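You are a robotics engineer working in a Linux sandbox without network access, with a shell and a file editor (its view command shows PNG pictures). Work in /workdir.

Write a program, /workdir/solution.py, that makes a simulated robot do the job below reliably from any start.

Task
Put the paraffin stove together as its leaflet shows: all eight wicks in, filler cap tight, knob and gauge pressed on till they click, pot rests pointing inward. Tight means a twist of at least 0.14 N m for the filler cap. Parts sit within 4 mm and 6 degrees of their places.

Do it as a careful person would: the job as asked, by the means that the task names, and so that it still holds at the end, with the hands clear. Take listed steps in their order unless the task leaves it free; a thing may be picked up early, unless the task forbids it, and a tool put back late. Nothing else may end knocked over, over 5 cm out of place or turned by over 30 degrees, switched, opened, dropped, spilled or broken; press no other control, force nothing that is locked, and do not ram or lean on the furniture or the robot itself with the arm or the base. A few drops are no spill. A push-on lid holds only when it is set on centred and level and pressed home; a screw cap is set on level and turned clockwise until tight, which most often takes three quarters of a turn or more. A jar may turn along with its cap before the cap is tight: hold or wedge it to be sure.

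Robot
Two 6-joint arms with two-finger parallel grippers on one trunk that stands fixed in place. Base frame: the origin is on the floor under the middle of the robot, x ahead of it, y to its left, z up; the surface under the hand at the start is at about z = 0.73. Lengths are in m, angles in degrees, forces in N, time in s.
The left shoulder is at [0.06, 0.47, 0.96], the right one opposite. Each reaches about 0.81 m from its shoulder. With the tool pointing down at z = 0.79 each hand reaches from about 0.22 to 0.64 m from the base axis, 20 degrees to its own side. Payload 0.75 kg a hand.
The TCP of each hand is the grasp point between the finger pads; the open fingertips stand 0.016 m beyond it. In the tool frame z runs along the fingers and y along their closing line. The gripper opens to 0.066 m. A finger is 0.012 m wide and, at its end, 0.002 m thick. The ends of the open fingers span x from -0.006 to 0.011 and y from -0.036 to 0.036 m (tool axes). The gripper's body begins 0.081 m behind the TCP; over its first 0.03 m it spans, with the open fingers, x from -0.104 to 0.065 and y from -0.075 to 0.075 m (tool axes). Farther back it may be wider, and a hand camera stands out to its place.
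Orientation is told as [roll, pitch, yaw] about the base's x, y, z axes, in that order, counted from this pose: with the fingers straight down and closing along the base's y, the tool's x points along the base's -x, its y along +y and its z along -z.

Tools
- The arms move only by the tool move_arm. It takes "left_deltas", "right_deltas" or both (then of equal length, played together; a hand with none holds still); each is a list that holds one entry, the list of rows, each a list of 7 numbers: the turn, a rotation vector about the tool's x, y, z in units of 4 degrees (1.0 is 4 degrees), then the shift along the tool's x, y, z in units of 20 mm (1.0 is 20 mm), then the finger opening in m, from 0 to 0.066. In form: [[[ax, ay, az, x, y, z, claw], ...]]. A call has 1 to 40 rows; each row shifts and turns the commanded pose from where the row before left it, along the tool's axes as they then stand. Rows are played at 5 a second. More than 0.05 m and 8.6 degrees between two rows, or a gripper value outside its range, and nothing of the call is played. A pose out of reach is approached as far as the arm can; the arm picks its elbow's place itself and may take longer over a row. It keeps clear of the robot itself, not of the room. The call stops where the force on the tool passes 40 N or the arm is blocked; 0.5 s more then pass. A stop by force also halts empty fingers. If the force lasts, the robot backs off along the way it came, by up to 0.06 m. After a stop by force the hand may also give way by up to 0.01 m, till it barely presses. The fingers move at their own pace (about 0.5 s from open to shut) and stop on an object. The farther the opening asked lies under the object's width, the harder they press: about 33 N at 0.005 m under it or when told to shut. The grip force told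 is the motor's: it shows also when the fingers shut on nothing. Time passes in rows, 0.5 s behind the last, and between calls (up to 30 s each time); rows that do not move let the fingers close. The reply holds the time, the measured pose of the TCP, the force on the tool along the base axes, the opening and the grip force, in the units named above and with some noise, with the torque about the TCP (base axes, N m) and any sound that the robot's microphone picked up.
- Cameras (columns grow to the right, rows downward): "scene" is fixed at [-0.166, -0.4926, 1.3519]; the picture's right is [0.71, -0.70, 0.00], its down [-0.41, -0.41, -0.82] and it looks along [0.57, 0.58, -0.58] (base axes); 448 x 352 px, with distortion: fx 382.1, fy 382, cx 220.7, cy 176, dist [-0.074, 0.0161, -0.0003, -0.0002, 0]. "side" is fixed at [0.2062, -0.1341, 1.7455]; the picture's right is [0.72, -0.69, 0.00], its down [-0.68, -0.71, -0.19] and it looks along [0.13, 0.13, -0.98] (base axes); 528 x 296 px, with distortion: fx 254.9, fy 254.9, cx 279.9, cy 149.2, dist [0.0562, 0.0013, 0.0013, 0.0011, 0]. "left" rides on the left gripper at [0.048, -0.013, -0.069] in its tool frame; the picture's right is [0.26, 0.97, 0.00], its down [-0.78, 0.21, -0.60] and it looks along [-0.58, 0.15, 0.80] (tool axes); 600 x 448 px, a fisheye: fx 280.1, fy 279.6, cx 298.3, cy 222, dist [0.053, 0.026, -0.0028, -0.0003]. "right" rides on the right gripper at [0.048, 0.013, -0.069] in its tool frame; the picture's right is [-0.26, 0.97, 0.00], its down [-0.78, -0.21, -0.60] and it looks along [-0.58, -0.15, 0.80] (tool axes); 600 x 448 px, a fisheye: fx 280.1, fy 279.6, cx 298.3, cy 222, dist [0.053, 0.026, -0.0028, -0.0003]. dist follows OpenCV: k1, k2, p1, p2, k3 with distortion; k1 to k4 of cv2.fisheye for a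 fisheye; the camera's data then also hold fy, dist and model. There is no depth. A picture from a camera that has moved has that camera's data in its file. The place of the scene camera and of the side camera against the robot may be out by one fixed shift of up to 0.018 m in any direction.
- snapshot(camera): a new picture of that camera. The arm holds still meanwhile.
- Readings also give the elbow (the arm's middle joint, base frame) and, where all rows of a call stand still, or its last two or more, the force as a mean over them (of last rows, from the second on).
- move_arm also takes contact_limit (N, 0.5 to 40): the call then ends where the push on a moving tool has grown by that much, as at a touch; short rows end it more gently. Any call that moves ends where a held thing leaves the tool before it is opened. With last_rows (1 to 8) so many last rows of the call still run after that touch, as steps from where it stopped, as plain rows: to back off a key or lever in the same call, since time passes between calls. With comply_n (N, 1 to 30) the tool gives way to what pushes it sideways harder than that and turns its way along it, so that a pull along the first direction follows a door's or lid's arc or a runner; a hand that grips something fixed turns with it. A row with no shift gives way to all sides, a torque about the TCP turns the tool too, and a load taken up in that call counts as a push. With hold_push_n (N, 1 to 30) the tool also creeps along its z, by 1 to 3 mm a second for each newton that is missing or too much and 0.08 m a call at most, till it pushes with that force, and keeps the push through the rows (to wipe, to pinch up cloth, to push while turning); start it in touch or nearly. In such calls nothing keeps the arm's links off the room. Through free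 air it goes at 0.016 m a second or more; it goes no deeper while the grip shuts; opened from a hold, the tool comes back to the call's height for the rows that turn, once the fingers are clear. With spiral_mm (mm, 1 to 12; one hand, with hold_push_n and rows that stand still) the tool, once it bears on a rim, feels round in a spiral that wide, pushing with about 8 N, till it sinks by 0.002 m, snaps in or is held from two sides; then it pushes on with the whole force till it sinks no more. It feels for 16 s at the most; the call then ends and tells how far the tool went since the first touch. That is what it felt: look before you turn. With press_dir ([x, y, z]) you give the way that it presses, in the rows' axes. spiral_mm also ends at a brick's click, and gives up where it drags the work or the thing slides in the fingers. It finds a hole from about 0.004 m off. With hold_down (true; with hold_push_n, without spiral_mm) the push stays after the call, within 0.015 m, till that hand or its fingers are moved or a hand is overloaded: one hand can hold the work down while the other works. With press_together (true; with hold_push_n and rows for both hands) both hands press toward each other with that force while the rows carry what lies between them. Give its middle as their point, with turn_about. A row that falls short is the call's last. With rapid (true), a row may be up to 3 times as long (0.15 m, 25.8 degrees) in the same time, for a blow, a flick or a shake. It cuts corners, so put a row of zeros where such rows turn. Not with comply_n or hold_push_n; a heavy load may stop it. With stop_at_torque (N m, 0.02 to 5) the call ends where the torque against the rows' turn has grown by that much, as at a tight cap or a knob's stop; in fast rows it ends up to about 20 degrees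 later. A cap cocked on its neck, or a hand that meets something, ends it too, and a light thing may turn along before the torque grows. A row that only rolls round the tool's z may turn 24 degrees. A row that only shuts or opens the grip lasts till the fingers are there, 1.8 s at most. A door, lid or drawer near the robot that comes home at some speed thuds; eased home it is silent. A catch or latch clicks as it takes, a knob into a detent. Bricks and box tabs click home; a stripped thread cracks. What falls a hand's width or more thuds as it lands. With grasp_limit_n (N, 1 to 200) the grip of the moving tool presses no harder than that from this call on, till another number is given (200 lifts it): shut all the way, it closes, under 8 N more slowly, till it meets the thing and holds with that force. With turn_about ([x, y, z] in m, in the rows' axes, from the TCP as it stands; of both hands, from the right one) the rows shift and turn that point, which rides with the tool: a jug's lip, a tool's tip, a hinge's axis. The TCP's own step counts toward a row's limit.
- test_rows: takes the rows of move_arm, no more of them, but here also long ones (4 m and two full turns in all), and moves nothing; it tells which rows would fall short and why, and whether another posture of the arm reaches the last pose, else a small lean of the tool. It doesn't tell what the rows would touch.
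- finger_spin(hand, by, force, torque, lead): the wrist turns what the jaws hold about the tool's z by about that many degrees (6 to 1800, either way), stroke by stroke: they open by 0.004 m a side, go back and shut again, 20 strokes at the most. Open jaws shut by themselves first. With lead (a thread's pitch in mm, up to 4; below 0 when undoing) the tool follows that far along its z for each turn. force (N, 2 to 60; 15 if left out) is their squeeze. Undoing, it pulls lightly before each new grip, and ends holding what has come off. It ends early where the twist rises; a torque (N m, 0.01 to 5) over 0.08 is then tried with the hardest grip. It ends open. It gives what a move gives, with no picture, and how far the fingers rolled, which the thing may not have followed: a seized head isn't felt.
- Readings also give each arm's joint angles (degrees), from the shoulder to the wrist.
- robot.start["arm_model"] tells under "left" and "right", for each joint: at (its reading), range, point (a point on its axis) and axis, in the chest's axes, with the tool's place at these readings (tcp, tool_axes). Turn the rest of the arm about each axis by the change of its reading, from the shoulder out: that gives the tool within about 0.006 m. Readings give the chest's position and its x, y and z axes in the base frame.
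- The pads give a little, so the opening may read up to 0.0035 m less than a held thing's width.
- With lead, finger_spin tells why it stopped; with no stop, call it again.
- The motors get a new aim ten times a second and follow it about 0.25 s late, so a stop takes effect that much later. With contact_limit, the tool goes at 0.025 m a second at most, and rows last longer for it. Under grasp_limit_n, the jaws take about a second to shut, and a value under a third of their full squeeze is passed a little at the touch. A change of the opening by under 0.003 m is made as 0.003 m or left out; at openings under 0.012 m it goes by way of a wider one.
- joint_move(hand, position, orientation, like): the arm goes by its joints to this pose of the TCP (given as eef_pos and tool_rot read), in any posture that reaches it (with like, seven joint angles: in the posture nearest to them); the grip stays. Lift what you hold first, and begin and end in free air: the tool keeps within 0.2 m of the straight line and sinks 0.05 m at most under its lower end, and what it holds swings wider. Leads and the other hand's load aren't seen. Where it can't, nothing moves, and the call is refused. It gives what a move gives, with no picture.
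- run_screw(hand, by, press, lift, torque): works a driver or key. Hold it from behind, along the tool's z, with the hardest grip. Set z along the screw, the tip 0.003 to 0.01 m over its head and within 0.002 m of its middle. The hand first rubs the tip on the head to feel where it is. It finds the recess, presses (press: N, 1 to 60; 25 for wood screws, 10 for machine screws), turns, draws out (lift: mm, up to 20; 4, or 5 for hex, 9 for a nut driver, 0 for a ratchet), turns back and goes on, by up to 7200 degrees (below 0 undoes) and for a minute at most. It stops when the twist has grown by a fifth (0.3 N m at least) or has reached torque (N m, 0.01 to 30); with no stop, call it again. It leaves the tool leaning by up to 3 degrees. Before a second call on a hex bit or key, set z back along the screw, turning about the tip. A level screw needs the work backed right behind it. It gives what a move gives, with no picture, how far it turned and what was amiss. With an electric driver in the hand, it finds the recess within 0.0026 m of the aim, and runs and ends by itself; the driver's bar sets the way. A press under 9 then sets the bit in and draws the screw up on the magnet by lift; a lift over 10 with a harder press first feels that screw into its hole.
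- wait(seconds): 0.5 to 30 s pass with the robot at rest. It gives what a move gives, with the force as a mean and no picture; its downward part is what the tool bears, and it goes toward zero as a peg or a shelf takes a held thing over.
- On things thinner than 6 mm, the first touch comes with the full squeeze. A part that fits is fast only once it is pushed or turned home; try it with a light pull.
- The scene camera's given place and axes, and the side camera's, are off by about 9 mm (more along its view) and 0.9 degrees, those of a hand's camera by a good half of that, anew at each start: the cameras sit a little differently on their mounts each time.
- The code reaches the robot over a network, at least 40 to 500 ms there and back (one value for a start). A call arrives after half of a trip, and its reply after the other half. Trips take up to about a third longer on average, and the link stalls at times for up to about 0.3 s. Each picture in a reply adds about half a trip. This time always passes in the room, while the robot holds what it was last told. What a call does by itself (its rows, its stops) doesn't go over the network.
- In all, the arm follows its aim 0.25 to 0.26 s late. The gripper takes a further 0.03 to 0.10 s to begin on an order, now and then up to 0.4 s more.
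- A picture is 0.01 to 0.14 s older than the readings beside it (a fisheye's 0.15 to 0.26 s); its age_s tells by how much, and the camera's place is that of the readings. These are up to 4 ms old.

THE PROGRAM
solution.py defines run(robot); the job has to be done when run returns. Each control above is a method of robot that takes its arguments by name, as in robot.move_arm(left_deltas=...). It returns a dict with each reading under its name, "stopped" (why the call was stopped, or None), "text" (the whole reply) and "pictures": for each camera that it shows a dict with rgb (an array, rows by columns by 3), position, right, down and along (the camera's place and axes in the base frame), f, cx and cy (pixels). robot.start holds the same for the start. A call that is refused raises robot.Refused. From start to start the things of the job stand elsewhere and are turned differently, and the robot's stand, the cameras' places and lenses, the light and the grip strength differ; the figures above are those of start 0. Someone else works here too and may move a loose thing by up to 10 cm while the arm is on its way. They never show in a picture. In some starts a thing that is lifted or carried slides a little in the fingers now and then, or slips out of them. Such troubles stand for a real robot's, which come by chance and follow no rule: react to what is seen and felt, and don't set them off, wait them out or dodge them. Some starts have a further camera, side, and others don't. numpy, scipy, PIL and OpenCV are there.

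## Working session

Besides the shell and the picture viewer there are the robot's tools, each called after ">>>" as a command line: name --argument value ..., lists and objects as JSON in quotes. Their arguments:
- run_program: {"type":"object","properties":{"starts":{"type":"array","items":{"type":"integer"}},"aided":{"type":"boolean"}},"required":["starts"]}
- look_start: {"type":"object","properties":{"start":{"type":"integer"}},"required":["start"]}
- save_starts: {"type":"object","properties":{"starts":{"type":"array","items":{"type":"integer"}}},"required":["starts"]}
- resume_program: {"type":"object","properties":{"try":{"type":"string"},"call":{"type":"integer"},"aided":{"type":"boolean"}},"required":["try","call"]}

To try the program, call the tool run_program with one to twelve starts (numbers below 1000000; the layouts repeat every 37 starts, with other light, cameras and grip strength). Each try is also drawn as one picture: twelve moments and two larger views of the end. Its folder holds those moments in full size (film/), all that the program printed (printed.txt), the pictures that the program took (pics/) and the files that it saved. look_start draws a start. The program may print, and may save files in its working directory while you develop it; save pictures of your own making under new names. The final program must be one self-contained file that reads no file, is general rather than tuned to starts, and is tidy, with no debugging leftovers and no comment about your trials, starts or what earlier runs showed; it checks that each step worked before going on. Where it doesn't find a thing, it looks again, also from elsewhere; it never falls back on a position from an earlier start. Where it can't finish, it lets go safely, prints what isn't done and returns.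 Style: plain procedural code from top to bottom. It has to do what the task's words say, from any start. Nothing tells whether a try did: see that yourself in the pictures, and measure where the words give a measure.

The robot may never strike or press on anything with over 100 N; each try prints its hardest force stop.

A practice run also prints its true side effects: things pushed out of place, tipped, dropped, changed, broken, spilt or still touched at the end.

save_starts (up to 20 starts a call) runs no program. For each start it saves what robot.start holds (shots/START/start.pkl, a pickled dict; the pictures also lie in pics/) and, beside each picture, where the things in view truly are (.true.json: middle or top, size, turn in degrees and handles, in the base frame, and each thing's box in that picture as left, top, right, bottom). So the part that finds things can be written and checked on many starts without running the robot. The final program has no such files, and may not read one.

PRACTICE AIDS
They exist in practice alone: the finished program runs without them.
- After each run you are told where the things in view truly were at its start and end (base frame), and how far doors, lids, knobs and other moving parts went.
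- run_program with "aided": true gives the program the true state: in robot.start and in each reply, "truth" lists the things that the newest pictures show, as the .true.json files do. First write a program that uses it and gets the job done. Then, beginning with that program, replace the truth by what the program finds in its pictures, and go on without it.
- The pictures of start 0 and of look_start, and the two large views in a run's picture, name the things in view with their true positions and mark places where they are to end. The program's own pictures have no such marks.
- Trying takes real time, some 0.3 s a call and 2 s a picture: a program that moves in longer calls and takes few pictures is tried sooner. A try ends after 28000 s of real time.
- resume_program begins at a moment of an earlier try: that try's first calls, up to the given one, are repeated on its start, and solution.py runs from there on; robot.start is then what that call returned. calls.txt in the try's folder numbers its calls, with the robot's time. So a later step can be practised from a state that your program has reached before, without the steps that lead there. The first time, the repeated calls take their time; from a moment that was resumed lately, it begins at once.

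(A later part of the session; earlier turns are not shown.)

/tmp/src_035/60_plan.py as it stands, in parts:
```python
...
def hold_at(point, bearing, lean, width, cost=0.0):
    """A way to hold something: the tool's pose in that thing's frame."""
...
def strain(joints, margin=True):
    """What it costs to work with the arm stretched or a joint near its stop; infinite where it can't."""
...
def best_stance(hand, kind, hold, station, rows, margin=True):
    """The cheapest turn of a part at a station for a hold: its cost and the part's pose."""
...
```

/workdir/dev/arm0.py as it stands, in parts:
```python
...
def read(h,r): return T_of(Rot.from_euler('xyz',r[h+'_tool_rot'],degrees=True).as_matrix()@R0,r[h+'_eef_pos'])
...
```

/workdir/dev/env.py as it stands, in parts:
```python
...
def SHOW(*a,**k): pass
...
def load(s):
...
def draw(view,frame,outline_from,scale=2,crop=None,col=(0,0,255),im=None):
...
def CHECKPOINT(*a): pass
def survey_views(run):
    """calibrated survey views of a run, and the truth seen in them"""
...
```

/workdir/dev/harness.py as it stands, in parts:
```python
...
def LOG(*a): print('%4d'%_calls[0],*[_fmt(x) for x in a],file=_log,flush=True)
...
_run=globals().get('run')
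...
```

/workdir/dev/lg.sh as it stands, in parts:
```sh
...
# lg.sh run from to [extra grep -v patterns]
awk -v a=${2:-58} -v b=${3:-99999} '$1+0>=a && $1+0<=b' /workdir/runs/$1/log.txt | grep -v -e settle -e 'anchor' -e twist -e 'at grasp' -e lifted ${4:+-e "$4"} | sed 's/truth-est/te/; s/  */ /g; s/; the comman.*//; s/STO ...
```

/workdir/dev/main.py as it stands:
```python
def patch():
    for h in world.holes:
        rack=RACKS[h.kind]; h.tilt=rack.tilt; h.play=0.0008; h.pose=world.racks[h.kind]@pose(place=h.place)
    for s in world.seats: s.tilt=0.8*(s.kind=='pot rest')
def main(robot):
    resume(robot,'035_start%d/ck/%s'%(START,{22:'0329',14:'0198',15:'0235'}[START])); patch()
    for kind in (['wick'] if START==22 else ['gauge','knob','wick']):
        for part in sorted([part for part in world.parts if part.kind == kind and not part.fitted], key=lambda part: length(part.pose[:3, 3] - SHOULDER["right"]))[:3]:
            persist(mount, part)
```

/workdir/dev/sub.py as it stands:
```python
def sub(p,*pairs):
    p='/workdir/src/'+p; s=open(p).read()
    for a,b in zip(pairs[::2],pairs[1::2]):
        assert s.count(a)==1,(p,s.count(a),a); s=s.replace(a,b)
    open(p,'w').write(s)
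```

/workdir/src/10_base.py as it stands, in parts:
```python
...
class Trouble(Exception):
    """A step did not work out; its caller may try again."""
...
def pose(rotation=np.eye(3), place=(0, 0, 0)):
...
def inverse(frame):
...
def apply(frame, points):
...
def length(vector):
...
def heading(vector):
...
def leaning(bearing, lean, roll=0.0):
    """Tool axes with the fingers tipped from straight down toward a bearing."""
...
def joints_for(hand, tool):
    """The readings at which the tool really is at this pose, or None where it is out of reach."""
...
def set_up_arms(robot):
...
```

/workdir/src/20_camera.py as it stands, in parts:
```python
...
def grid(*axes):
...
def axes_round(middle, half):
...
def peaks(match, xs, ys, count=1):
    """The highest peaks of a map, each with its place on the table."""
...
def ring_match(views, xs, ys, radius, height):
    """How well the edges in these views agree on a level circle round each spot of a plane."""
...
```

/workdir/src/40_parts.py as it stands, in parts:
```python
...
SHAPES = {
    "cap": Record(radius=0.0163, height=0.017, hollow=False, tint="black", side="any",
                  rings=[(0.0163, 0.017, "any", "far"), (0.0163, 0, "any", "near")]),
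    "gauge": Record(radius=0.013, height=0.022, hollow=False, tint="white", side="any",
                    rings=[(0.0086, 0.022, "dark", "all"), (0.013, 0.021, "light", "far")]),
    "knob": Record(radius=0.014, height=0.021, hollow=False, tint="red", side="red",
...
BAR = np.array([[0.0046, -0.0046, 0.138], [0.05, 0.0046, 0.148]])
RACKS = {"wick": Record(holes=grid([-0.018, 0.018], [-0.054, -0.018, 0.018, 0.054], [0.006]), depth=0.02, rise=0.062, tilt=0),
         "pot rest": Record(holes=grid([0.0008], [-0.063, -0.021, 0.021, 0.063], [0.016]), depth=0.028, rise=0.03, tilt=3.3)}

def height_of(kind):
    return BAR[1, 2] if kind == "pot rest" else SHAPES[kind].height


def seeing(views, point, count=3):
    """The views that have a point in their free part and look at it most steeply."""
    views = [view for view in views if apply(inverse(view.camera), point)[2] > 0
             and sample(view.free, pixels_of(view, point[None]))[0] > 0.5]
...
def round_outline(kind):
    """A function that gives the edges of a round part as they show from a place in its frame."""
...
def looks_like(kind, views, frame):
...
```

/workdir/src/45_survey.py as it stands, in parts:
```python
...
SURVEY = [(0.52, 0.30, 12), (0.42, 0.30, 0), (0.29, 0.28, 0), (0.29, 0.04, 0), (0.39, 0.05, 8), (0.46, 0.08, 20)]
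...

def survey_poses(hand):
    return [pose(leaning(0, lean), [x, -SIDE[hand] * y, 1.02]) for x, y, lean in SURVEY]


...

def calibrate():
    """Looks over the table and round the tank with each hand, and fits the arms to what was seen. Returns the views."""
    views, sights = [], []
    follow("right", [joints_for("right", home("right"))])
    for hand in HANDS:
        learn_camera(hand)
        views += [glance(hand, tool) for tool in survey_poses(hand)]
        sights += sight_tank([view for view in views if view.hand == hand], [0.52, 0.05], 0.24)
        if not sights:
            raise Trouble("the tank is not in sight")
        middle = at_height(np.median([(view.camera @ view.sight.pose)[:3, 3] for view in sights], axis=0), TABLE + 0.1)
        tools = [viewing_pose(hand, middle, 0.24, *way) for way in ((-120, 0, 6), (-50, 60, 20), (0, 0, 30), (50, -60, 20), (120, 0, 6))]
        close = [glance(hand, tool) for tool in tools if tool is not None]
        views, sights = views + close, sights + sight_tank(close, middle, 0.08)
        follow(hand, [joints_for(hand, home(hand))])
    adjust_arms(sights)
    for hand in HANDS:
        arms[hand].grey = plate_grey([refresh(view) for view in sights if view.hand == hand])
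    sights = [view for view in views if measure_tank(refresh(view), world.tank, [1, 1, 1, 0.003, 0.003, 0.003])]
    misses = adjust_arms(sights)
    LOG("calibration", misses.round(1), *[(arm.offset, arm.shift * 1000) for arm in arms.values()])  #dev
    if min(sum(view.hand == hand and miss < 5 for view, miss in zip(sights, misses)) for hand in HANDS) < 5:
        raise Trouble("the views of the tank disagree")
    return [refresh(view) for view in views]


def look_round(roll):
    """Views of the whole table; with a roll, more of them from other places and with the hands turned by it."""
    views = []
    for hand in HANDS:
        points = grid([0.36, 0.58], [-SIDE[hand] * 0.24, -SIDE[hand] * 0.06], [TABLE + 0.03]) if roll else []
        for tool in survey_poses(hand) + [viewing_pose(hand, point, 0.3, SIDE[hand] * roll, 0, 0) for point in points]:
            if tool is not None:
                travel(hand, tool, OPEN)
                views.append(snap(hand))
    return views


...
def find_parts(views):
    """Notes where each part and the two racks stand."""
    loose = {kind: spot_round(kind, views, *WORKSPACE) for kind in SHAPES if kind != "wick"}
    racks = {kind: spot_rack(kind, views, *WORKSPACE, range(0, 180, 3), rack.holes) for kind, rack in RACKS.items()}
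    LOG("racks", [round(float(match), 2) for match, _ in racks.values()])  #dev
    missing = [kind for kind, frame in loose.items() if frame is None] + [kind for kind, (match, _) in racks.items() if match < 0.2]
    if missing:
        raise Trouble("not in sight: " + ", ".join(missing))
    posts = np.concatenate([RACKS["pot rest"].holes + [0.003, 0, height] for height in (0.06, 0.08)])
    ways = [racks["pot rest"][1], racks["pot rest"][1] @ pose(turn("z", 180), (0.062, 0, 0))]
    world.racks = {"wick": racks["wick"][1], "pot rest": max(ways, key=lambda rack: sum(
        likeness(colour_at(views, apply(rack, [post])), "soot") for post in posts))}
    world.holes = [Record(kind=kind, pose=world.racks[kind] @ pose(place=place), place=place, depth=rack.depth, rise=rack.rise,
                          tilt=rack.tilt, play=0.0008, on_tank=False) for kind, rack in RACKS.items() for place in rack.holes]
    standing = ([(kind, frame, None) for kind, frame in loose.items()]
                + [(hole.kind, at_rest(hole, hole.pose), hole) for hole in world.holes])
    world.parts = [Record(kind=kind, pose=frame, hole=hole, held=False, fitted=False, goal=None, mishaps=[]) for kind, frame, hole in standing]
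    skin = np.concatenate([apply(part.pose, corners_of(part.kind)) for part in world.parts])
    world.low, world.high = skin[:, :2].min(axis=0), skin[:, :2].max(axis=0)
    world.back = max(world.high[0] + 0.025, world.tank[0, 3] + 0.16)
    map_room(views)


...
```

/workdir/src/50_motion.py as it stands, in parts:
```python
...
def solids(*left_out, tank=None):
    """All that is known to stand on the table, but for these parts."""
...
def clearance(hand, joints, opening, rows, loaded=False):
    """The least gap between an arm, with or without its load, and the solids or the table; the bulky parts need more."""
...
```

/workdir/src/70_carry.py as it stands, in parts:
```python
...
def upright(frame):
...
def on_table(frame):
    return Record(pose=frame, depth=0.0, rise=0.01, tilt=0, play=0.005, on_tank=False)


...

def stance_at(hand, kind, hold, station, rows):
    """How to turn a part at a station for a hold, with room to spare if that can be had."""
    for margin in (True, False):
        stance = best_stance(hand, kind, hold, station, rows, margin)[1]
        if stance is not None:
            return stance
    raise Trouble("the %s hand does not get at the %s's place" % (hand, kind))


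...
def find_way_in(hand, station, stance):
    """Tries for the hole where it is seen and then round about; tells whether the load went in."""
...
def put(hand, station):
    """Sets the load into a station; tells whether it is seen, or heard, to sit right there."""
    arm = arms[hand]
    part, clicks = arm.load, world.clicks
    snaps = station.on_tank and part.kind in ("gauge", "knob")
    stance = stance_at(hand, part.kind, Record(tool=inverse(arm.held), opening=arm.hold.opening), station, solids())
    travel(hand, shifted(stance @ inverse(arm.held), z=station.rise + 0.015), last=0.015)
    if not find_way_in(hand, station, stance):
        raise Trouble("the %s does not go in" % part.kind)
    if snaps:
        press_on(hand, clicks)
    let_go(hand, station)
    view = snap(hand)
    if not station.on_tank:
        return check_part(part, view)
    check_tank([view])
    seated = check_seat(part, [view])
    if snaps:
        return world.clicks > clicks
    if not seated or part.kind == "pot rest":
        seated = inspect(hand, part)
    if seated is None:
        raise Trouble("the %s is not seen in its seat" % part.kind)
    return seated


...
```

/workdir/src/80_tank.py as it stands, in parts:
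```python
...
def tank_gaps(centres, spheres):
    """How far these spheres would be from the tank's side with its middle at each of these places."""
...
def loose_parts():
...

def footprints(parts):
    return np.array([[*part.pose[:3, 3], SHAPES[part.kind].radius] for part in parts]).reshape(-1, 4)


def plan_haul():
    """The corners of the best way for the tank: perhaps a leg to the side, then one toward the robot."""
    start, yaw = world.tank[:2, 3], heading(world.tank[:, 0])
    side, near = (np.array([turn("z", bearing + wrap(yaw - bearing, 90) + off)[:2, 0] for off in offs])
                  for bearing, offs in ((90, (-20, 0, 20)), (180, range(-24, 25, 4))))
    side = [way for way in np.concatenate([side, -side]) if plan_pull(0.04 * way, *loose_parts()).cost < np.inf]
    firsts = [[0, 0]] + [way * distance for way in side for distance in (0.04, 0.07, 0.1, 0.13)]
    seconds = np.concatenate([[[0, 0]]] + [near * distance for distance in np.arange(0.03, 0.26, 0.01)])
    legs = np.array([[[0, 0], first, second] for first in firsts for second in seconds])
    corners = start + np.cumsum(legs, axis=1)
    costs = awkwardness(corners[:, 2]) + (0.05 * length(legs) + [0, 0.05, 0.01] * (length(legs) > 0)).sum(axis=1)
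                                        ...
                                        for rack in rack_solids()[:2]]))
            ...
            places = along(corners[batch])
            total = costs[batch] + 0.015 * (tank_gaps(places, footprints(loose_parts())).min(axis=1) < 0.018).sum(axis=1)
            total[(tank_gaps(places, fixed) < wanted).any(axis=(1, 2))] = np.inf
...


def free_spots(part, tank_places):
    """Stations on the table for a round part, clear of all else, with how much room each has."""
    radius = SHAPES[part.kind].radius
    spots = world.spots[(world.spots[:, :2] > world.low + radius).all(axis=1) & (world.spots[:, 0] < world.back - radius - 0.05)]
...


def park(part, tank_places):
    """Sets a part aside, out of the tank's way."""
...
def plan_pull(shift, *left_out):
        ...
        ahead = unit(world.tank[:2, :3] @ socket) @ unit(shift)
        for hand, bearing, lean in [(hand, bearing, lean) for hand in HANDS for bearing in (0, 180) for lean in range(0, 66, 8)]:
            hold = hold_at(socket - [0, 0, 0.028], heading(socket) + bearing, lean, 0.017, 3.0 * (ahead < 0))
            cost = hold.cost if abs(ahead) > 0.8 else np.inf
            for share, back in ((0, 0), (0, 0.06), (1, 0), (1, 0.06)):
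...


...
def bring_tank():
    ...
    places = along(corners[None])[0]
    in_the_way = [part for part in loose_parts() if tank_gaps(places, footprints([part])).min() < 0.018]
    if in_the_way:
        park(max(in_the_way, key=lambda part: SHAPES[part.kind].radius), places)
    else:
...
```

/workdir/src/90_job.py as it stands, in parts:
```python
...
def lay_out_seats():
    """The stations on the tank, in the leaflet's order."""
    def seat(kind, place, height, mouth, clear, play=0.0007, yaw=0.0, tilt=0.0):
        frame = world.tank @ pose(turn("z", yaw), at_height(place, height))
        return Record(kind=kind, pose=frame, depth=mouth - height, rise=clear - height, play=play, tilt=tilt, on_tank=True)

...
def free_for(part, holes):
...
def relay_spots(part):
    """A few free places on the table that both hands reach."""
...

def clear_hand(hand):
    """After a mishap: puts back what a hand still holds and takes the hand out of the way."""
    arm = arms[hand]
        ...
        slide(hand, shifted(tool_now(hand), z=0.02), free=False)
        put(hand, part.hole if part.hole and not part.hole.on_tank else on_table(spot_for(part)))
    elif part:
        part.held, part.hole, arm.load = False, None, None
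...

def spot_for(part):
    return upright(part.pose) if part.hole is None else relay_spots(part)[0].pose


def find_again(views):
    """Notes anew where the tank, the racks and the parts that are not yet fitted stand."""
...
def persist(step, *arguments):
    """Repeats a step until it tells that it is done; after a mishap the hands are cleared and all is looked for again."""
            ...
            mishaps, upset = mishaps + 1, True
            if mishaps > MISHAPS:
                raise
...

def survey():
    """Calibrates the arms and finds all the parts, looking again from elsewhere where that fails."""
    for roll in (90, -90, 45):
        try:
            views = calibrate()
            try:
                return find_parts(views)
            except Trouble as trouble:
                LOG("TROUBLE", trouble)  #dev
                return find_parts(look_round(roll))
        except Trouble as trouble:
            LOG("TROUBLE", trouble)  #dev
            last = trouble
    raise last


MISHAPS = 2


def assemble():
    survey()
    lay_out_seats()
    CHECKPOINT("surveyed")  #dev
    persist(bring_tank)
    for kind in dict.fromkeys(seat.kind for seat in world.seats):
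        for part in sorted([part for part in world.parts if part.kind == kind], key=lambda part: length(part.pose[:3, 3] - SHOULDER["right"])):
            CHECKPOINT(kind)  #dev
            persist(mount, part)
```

View /workdir/v/m.jpg

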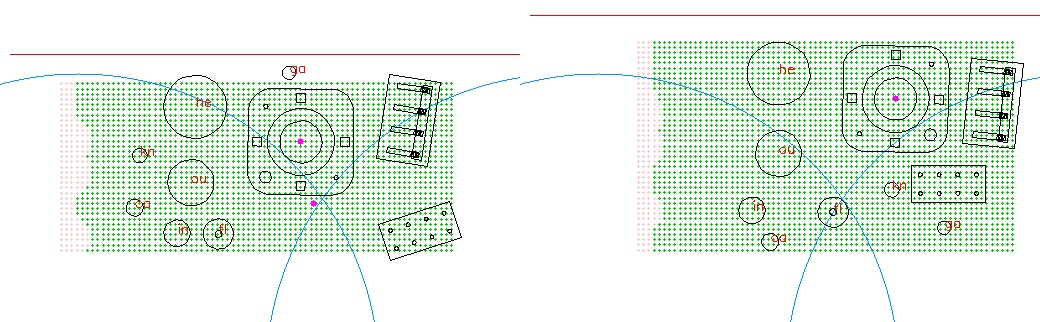

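```bash
cd /workdir; cat > /tmp/tp.py <<'E'
exec(open('/workdir/dev/env.py').read())
V=survey_views('035_start13'); kind='gauge'; shape=SHAPES[kind]
xs, ys = axes_round(WORKSPACE[0], np.add(WORKSPACE[1], shape.radius + 0.005)); ims=[]
for match, place in peaks(ring_match(V, xs, ys, shape.radius, TABLE + shape.height), xs, ys, 6):
    vs=seeing(V, place + [0, 0, shape.height]); print(place,match,looks_like(kind,vs,pose(place=place)))
    ims.append(draw(vs[0],pose(place=place),round_outline(kind),3,170))
cv2.imwrite('/workdir/v/m.jpg',np.hstack(ims))
E
python3 /tmp/tp.py
```

```text
[ 0.37 -0.03  0.73] 0.8302984 0.00022056277843445708
[0.33 0.1  0.73] 0.47112438 0.023896542156372515
[0.64 0.06 0.73] 0.43805072 0.7411176206385256
[ 0.7  -0.09  0.73] 0.36685362 0.016613309618018046
[ 0.43 -0.35  0.73] 0.33879963 0.017820277397336815
[ 0.57 -0.36  0.73] 0.29396856 0.006261450240892025
```

View /workdir/v/m.jpg

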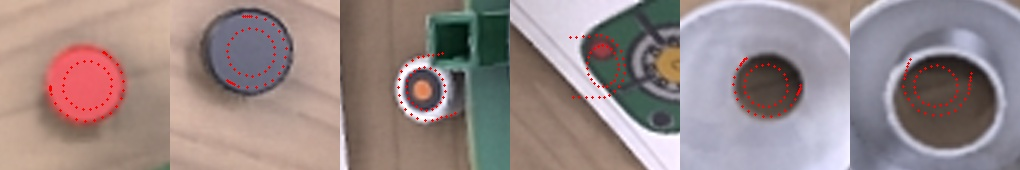

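>>> look_start --start 13

```text
clock: 0.0
left_eef_pos: [0.3434, 0.0859, 0.9722]
left_tool_rot: [0.6, 0.4, -0.1]
left_wrist_force: [-0.9, -0.2, -1.1]
left_ft_torque: [0.01, -0.02, 0.01]
left_grip_width: 0.0659
left_grip_force: 0.1
left_joint angles: [53.6, 25.2, 0.0, 71.2, 0.0, 84.3, 53.5]
left_elbow: [0.168, 0.324, 1.2059]
right_eef_pos: [0.3164, -0.1596, 1.0503]
right_tool_rot: [-0.3, 0.4, 0.1]
right_wrist_force: [-0.5, -0.3, 0.4]
right_ft_torque: [0.01, -0.01, -0.02]
right_grip_width: 0.0659
right_grip_force: 0.0
right_joint angles: [50.4, 8.7, 0.0, 80.9, 0.1, 91.0, 50.3]
right_elbow: [0.126, -0.3899, 1.2482]
chest position: [-0.0001, -0.0, 0.9602]
chest axes: [[1.0, 0.0, 0.0], [0.0, 1.0, 0.0], [0.0, 0.0, 1.0]]
pictures: runs/040_start13/pics/000_scene.png, runs/040_start13/pics/000_right.png, runs/040_start13/pics/000_left.png, runs/040_start13/pics/000_side.png
```

```bash
cd /workdir; python3 - <<'E'
import sys; sys.path.insert(0,'/workdir/dev')
from sub import sub
sub('80_tank.py','''def footprints(parts):
    return np.array([[*part.pose[:3, 3], SHAPES[part.kind].radius] for part in parts]).reshape(-1, 4)
''','''def in_the_way(places):
    """Which of the loose parts the tank would come too near on a path through these places."""
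    feet = np.array([[*part.pose[:3, 3], SHAPES[part.kind].radius] for part in loose_parts()]).reshape(-1, 4)
    return tank_gaps(places, feet).min(axis=-2) < np.minimum(tank_gaps(world.tank[:2, 3], feet) - 0.001, 0.018)
''','(tank_gaps(places, footprints(loose_parts())).min(axis=1) < 0.018).sum(axis=1)','in_the_way(places).sum(axis=1)',
'''    in_the_way = [part for part in loose_parts() if tank_gaps(places, footprints([part])).min() < 0.018]
    if in_the_way:
        park(max(in_the_way, key''','''    hindering = [part for part, hinders in zip(loose_parts(), in_the_way(places)) if hinders]
    if hindering:
        park(max(hindering, key''',
'''        for hand, bearing, lean in [(hand, bearing, lean) for hand in HANDS for bearing in (0, 180) for lean in range(0, 66, 8)]:
            hold = hold_at(socket - [0, 0, 0.028], heading(socket) + bearing, lean, 0.017, 3.0 * (ahead < 0))
''','''        for hand, (bearing, lean) in [(hand, way) for hand in HANDS for way in grid([0, 180, 135, -135, 45, -45], range(0, 66, 8))]:
            width, cost = (0.024, 6.0) if bearing % 90 else (0.017, 0.0)
            hold = hold_at(socket - [0, 0, 0.028], heading(socket) + bearing, lean, width, cost + 3.0 * (ahead < 0))
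''')
E
python3 dev/t2.py 13 9
```

```text
13 [0.51 0.04] ca:l4/0 kn:l4/10 Pl0 Pl0 ca:l4/0 ga:l8/40 kn:l4/0 wi:r6/19 wi:r5/19 wi:r5/19 wi:r5/19 wi:r5/10 wi:r4/10 wi:r4/10 wi:r4/10 in:l4/0 ou:l4/0 he:l4/0 fl:l5/0 po:r9/10> po:l4/0 po:r8/52 po:r5/19 po:r8/52 -> [0.39 0.03] (7s)
9 [ 0.59 -0.1 ] ca:r6/29 !!! no hand can take the gauge to its place -> [ 0.59 -0.1 ] (4s)
```

```bash
cd /workdir; cat > /tmp/tp.py <<'E'
exec(open('/workdir/dev/env.py').read())
a,w=pickle.load(open(f'/workdir/dev/worlds/9.pkl','rb')); arms.update(a); vars(world).update(w)
print(heading(world.tank[:,0]),world.back)
for socket in SOCKETS:
    p=apply(world.tank,socket); 
    if p[1]<-0.05: continue
    print(p)
    for bearing in (0,180,135,-135,45,-45):
        for lean in (40,48,56,64):
            hold=hold_at(socket-[0,0,0.028],heading(socket)+bearing,lean,0.024 if bearing%90 else 0.017)
            for hand in HANDS:
                j=joints_for(hand,world.tank@hold.tool)
                if j is not None: print(bearing,lean,hand,j,'%.1f'%strain(j),'%.1f %.1f'%(1000*clearance(hand,j,hold.opening,solids(*loose_parts())),1000*clearance(hand,j,hold.opening-0.006,solids(*loose_parts()))))
E
python3 /tmp/tp.py
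```

```text
-90.90984539129273 0.7497113053662782
[ 0.59 -0.02  0.82]
-135 40 left [41.71 64.   40.52  4.9  36.63 -3.58] 1.7 1.0 2.8
-135 48 left [41.56 59.56 53.62  9.98 20.13 -8.68] 2.6 1.1 2.9
-45 40 right [37.68 57.05 54.19 11.29 30.6  -9.82] 0.2 -15.0 -15.0
-45 48 right [ 37.49  54.2   64.22  19.98  15.75 -18.53] 4.5 -18.2 -16.9
```

```bash
cd /workdir; python3 - <<'E'
import sys; sys.path.insert(0,'/workdir/dev')
from sub import sub
sub('80_tank.py','''            width, cost = (0.024, 6.0) if bearing % 90 else (0.017, 0.0)
            hold = hold_at(socket - [0, 0, 0.028], heading(socket) + bearing, lean, width, cost + 3.0 * (ahead < 0))
''','''            hold = hold_at(socket - [0, 0, 0.028], heading(socket) + bearing, lean, 0.018, 3.0 * (ahead < 0) + 6.0 * (bearing % 90 > 0))
''')
E
(python3 dev/t2.py 9 0 1 2 3 4 5 6 7 8 10 11 > /tmp/a.txt &  python3 dev/t2.py 12 14 15 16 17 18 19 20 21 22 23 > /tmp/b.txt; wait); cat /tmp/a.txt /tmp/b.txt | sed -E 's/ wi:[lr][4-7]\/[0-9]+//g' | cut -c1-260
```

```text
9 [ 0.59 -0.1 ] he:l6/19 ou:l4/0 fl:r5/0 kn:l7/29 Pl40 Pl32 Pr16 ca:l4/0 Pr8 Pl0 ca:l4/0 ga:r4/0 kn:l5/0 in:l4/10 ou:l4/0 he:l4/0 fl:r6/10 po:r9/40 po:r9/52 po:r6/19 po:r7/40 -> [0.39 0.01] (9s)
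0 [ 0.55 -0.05] ou:l4/0 ca:l5/0 kn:l4/0 Pr8 Pr0 Pr0 ca:l4/0 ga:r4/0 kn:l4/0 in:l4/10 ou:l4/0 he:l4/0 fl:l5/10 po:r7/29 po:r6/29 po:r6/19 po:r13/68 -> [ 0.36 -0.01] (8s)
1 [0.6  0.03] fl:l4/0 ca:r4/0 kn:l4/0 Pr32 Pl16 Pl0 ca:r4/0 ga:r5/10 kn:l4/0 in:l4/10 ou:l4/0 he:l6/19 fl:l5/10 po:r9/52 po:r9/19> po:l4/0 po:r7/40 po:r9/52 -> [0.38 0.01] (8s)
2 [0.56 0.06] ca:l5/10 ga:l4/0 Pl8 Pl0 ca:l5/10 ga:l4/0 kn:r10/50 in:l4/0 ou:l4/0 he:l4/0 fl:l4/0 po:r10/52 po:r9/19> po:l4/0 po:r6/29 po:r10/52 -> [0.39 0.04] (6s)
3 [0.53 0.02] fl:l5/0 ca:l4/0 ga:l4/0 Pl8 Pl0 Pl0 ca:l4/0 ga:l4/0 kn:l7/10 in:l4/0 ou:l4/0 he:l4/0 fl:l5/0 po:r10/10> po:l6/10 po:r10/10> po:l5/10 po:r10/10> po:l5/19 po:r13/68 -> [0.37 0.08] (7s)
4 [ 0.49 -0.02] fl:l5/0 in:l4/0 ca:l5/10 Pr0 Pl0 ca:l4/0 ga:r5/10 kn:l4/0 in:l4/0 ou:l4/0 he:l4/0 fl:l5/0 po:r9/10> po:l4/0 po:r8/52 po:r5/10 po:r5/19 -> [0.36 0.02] (8s)
5 [0.56 0.06] ou:l4/0 in:l4/0 ca:l4/0 kn:l4/10 ga:l4/0 Pl8 Pl0 Pl0 ca:l4/0 ga:l4/0 kn:l4/10 in:l4/0 ou:l4/0 he:l4/0 fl:l4/0 po:r10/10> po:l5/10 po:r10/10> po:l5/10 po:r8/52 po:r5/19 -> [0.34 0.07] (8s)
6 [0.51 0.13] fl:l4/0 kn:l4/0 Pl0 Pl0 ca:r4/10 ga:r8/10> ga:l4/0 kn:l4/0 in:l4/0 ou:l4/0 he:l4/0 fl:l4/0 po:l8/40 po:l8/50 po:r8/50 po:r8/52 -> [0.36 0.12] (8s)
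7 [ 0.53 -0.  ] in:l4/0 kn:l5/0 ga:l5/10 Pl16 Pl0 Pl0 ca:l5/10 ga:l6/19 kn:l5/0 in:l4/0 ou:l4/0 he:l4/0 fl:l4/0 po:r9/19> po:l4/0 po:r9/52 po:r6/29 po:r9/52 -> [0.37 0.03] (7s)
8 [0.53 0.03] ca:l4/0 ga:l5/10 Pl8 kn:l4/0 Pl0 Pl0 ca:l4/0 ga:l6/19 kn:l4/0 in:l4/0 ou:l4/0 he:l4/0 fl:l4/0 po:r9/50 po:r8/40 po:r6/29 po:r12/68 -> [0.36 0.04] (8s)
10 [0.58 0.05] ca:l4/0 kn:r5/10 ga:l4/10 Pl8 Pl0 Pl0 ca:l5/10 ga:l5/19 kn:r6/29 in:l4/0 ou:l4/0 he:l4/0 fl:l5/0 po:r9/52 po:r9/19> po:l4/0 po:r7/40 po:r10/52 -> [0.39 0.03] (7s)
11 [0.57 0.05] ou:l4/0 fl:l4/0 ca:l4/0 kn:l4/0 Pl16 Pl8 Pl0 Pl0 ca:l4/0 ga:r6/19 kn:l4/0 in:l4/0 ou:l4/0 he:l4/0 fl:l4/0 po:r11/19> po:l6/19 po:r9/52 po:r8/50 po:r7/40 -> [0.39 0.09] (8s)
12 [0.51 0.12] fl:l4/0 ca:l4/0 ga:l4/0 Pl0 Pl0 Pl0 ca:l4/0 ga:l4/0 kn:l5/19 in:l4/0 ou:l4/0 he:l4/0 fl:l4/0 po:r10/19> po:l6/10 po:r8/52 po:r7/40 po:r8/52 -> [0.35 0.09] (8s)
14 [0.53 0.11] fl:l4/0 ca:l4/0 kn:l5/10 Pl0 Pl0 Pl0 ca:l4/0 ga:l4/10 kn:l5/10 in:l4/0 ou:l4/0 he:l4/0 fl:l4/0 po:r10/19> po:l5/0 po:r9/59 po:r9/52 po:r6/40 -> [0.35 0.12] (8s)
15 [0.61 0.09] fl:l4/0 ca:l4/0 ga:l5/19 Pl16 Pl0 ca:l4/0 ga:l5/19 kn:l8/29 wi:r8/40 wi:r8/40 in:l4/0 ou:l4/0 he:l6/29 fl:l4/0 po:r12/40> po:l5/29 po:r12/50> po:l4/0 po:r14/52> po:l6/19 po:r8/52 -> [0.44 0.09] (7s)
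16 [ 0.54 -0.01] in:l4/0 Pr16 fl:l5/0 Pl8 Pl0 ca:l4/0 ga:l5/19 kn:r8/19 in:l4/0 ou:l4/0 he:l4/0 fl:l5/0 po:r9/50 po:r10/0> po:l6/19 po:r7/29 po:r7/29 -> [0.37 0.03] (8s)
17 [0.47 0.07] ga:l4/0 Pl0 Pl0 ca:l4/0 ga:l4/0 kn:r5/10 in:l4/0 ou:l4/0 he:l4/0 fl:l4/0 po:r9/10> po:l4/0 po:r11/29> po:l4/0 po:r14/52> po:r4/10 po:r10/52 -> [0.32 0.06] (7s)
18 [0.59 0.06] ou:l4/0 in:l4/0 kn:l4/0 ga:l5/10 Pl16 Pl0 Pl0 ca:l5/0 ga:l5/10 kn:l4/10 in:l4/0 ou:l4/0 he:l4/10 fl:l4/0 po:r12/29> po:l6/10 po:r16/52> po:l6/10 po:r10/52 po:r9/52 -> [0.4 0.1] (7s)
19 [0.56 0.21] in:l4/0 ca:l4/0 kn:l4/0 ga:l5/10 Pl0 Pl0 Pl0 ca:l4/0 ga:l5/10 kn:l4/0 in:l4/0 ou:l4/0 he:l4/0 fl:l5/10 po:l7/29 po:l7/29 po:l7/40 po:l14/50> po:l6/29 -> [0.34 0.2 ] (7s)
20 [0.54 0.05] ca:r4/10 ga:l4/0 Pl8 kn:l5/10 Pl0 Pl0 ca:l6/29 ga:l4/0 kn:l5/10 in:l4/0 ou:l4/0 he:l4/0 fl:l4/0 po:r9/10> po:l4/0 po:r8/52 po:r6/29 po:r8/52 -> [0.35 0.04] (8s)
21 [0.51 0.08] fl:l4/0 ca:l4/10 Pl0 Pl0 ca:l4/0 ga:l5/19 kn:l8/40 in:l4/0 ou:l4/0 he:l4/0 fl:l4/0 po:r10/29> po:l4/0 po:r9/52 po:r6/29 po:r6/29 -> [0.37 0.08] (7s)
22 [0.56 0.16] fl:l5/10 kn:l5/0 ga:l4/0 Pl0 Pl0 Pl0 ca:l4/0 ga:l4/0 kn:l5/0 in:l4/0 ou:l4/0 he:l4/0 fl:l5/10 po:r10/29> po:l4/0 po:r10/29> po:l4/10 po:r6/40 po:r7/50 -> [0.35 0.12] (7s)
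23 [0.56 0.  ] ou:l4/0 fl:l4/0 ca:l4/0 ga:l5/19 Pl16 Pl0 Pl0 ca:l4/0 ga:l4/0 kn:l8/40 in:l4/0 ou:l4/0 he:l4/0 fl:l4/0 po:r10/0> po:l6/10 po:r9/0> po:l5/19 po:r10/0> po:l6/19 po:r9/40 -> [0.36 0.05] (9s)
```

```bash
cd /workdir; python3 - <<'E'
import sys; sys.path.insert(0,'/workdir/dev')
from sub import sub
sub('40_parts.py','''def height_of(kind):
    return BAR[1, 2] if kind == "pot rest" else SHAPES[kind].height
''','''def height_of(kind):
    return BAR[1, 2] if kind == "pot rest" else SHAPES[kind].height


def radius_of(kind):
    return BAR[1, 0] if kind == "pot rest" else SHAPES[kind].radius
''')
sub('45_survey.py','play=0.0008, on_tank=False)','play=0.0008, on_tank=False, misses=0)',
'''def survey_poses(hand):
    return [pose(leaning(0, lean), [x, -SIDE[hand] * y, 1.02]) for x, y, lean in SURVEY]
''','''def survey_poses(hand, roll):
    return [pose(leaning(0, lean, SIDE[hand] * roll / 3), [x, -SIDE[hand] * y, 1.02]) for x, y, lean in SURVEY]
''','def calibrate():','def calibrate(roll):','for tool in survey_poses(hand)]','for tool in survey_poses(hand, roll)]','survey_poses(hand) +','survey_poses(hand, roll) +')
sub('70_carry.py','play=0.005, on_tank=False)','play=0.005, on_tank=False, misses=0)',
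'''    if not find_way_in(hand, station, stance):
        raise Trouble("the %s does not go in" % part.kind)
''','''    if not find_way_in(hand, station, stance):
        station.misses += 1
        raise Trouble("the %s does not go in" % part.kind)
''','''    stance = stance_at(hand, part.kind, Record(tool=inverse(arm.held), opening=arm.hold.opening), station, solids())
''','''    stance = stance_at(hand, part.kind, as_held(hand), station, solids())
''','''def stance_at(hand''','''def as_held(hand):
    return Record(tool=inverse(arms[hand].held), opening=arms[hand].hold.opening)


def stance_at(hand''')
sub('80_tank.py','''    """Stations on the table for a round part, clear of all else, with how much room each has."""
    radius = SHAPES[part.kind].radius''','''    """Places on the table for a part, clear of all else, with how much room each has."""
    radius = radius_of(part.kind)''','SHAPES[part.kind].radius] for part in loose','radius_of(part.kind)] for part in loose','key=lambda part: SHAPES[part.kind].radius','key=lambda part: radius_of(part.kind)')
sub('90_job.py','tilt=tilt, on_tank=True','tilt=tilt, on_tank=True, misses=0',
'''        put(hand, part.hole if part.hole and not part.hole.on_tank else on_table(spot_for(part)))
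''','''        put(hand, resting_place(hand))
''','''def spot_for(part):
    return upright(part.pose) if part.hole is None else relay_spots(part)[0].pose


''','','''def clear_hand(hand):
''','''def resting_place(hand):
    """The handiest free station for a hand's load as it is held; a slender part needs a hole to stay upright."""
    part = arms[hand].load
    stations = [on_table(upright(part.pose))] * (part.hole is None) + relay_spots(part)
    if part.kind in RACKS:
        stations += free_for(part, world.holes + world.seats)
    return min(stations, key=lambda station: best_stance(hand, part.kind, as_held(hand), station, solids(), False)[0]
               + 3 * station.on_tank + 20 * station.misses + 35 * (part.kind in RACKS and not station.depth))


def clear_hand(hand):
''')
s=open('/workdir/src/90_job.py').read()
i=s.index('def survey():')
s=s[:i]+'''def survey():
    """Calibrates the arms and finds all the parts, looking again from elsewhere where that fails."""
    for roll in (0, 90, -90):
        try:
            views = calibrate(roll)
            try:
                return find_parts(views)
            except Trouble as trouble:
                LOG("TROUBLE", trouble)  #dev
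                return find_parts(look_round(roll or 45))
        except Trouble as trouble:
            LOG("TROUBLE", trouble)  #dev
            last = trouble
    raise last


def assemble():
    survey()
    lay_out_seats()
    CHECKPOINT("surveyed")  #dev
    persist(bring_tank)
    for kind in dict.fromkeys(seat.kind for seat in world.seats):
        parts = [part for part in world.parts if part.kind == kind]
        for part in sorted(parts, key=lambda part: length(part.pose[:3, 3] - SHOULDER["right"])):
            CHECKPOINT(kind)  #dev
            persist(mount, part)


def run(robot):
    set_up_arms(robot)
    try:
        assemble()
    except (Trouble, robot.Refused) as trouble:
        print("Gave up: %s." % trouble)
    for hand in HANDS * 3:
        try:
            clear_hand(hand)
        except (Trouble, robot.Refused) as trouble:
            print("While clearing the hands: %s." % trouble)
    undone = [part.kind for part in world.parts if not part.fitted] if world.parts else ["all parts"]
    print("Not fitted: %s." % ", ".join(undone) if undone else "The stove is put together.")
'''
s=s.replace('mishaps > MISHAPS','mishaps > 4')
open('/workdir/src/90_job.py','w').write(s)
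E
cat > dev/main_all.py <<'E'
def main(robot): _run(robot)
E
cp dev/main_all.py dev/main.py
cat > dev/build.py <<'E'
import glob,re
s=''.join(open(f).read() for f in sorted(glob.glob('/workdir/src/*.py')))
s=''.join(l for l in s.splitlines(True) if not l.rstrip().endswith('#dev'))
open('/workdir/final.py','w').write(s); compile(s,'final','exec'); print(len(s.splitlines()),'lines', [w for w in ('LOG','SHOW(','TRUTH','CHECKPOINT') if w in s])
E
python3 dev/build.py; cat solution.py; sed -i 's/      step", miss.*#dev/      step", miss * 1000, arm.force)  #dev/' src/70_carry.py; sed -i "s/-e settle/-e settle -e ' step ' -e route/" dev/lg.sh
```

```text
1895 lines []
import sys
sys.path.insert(0,'/workdir/dev')
from harness import run
```

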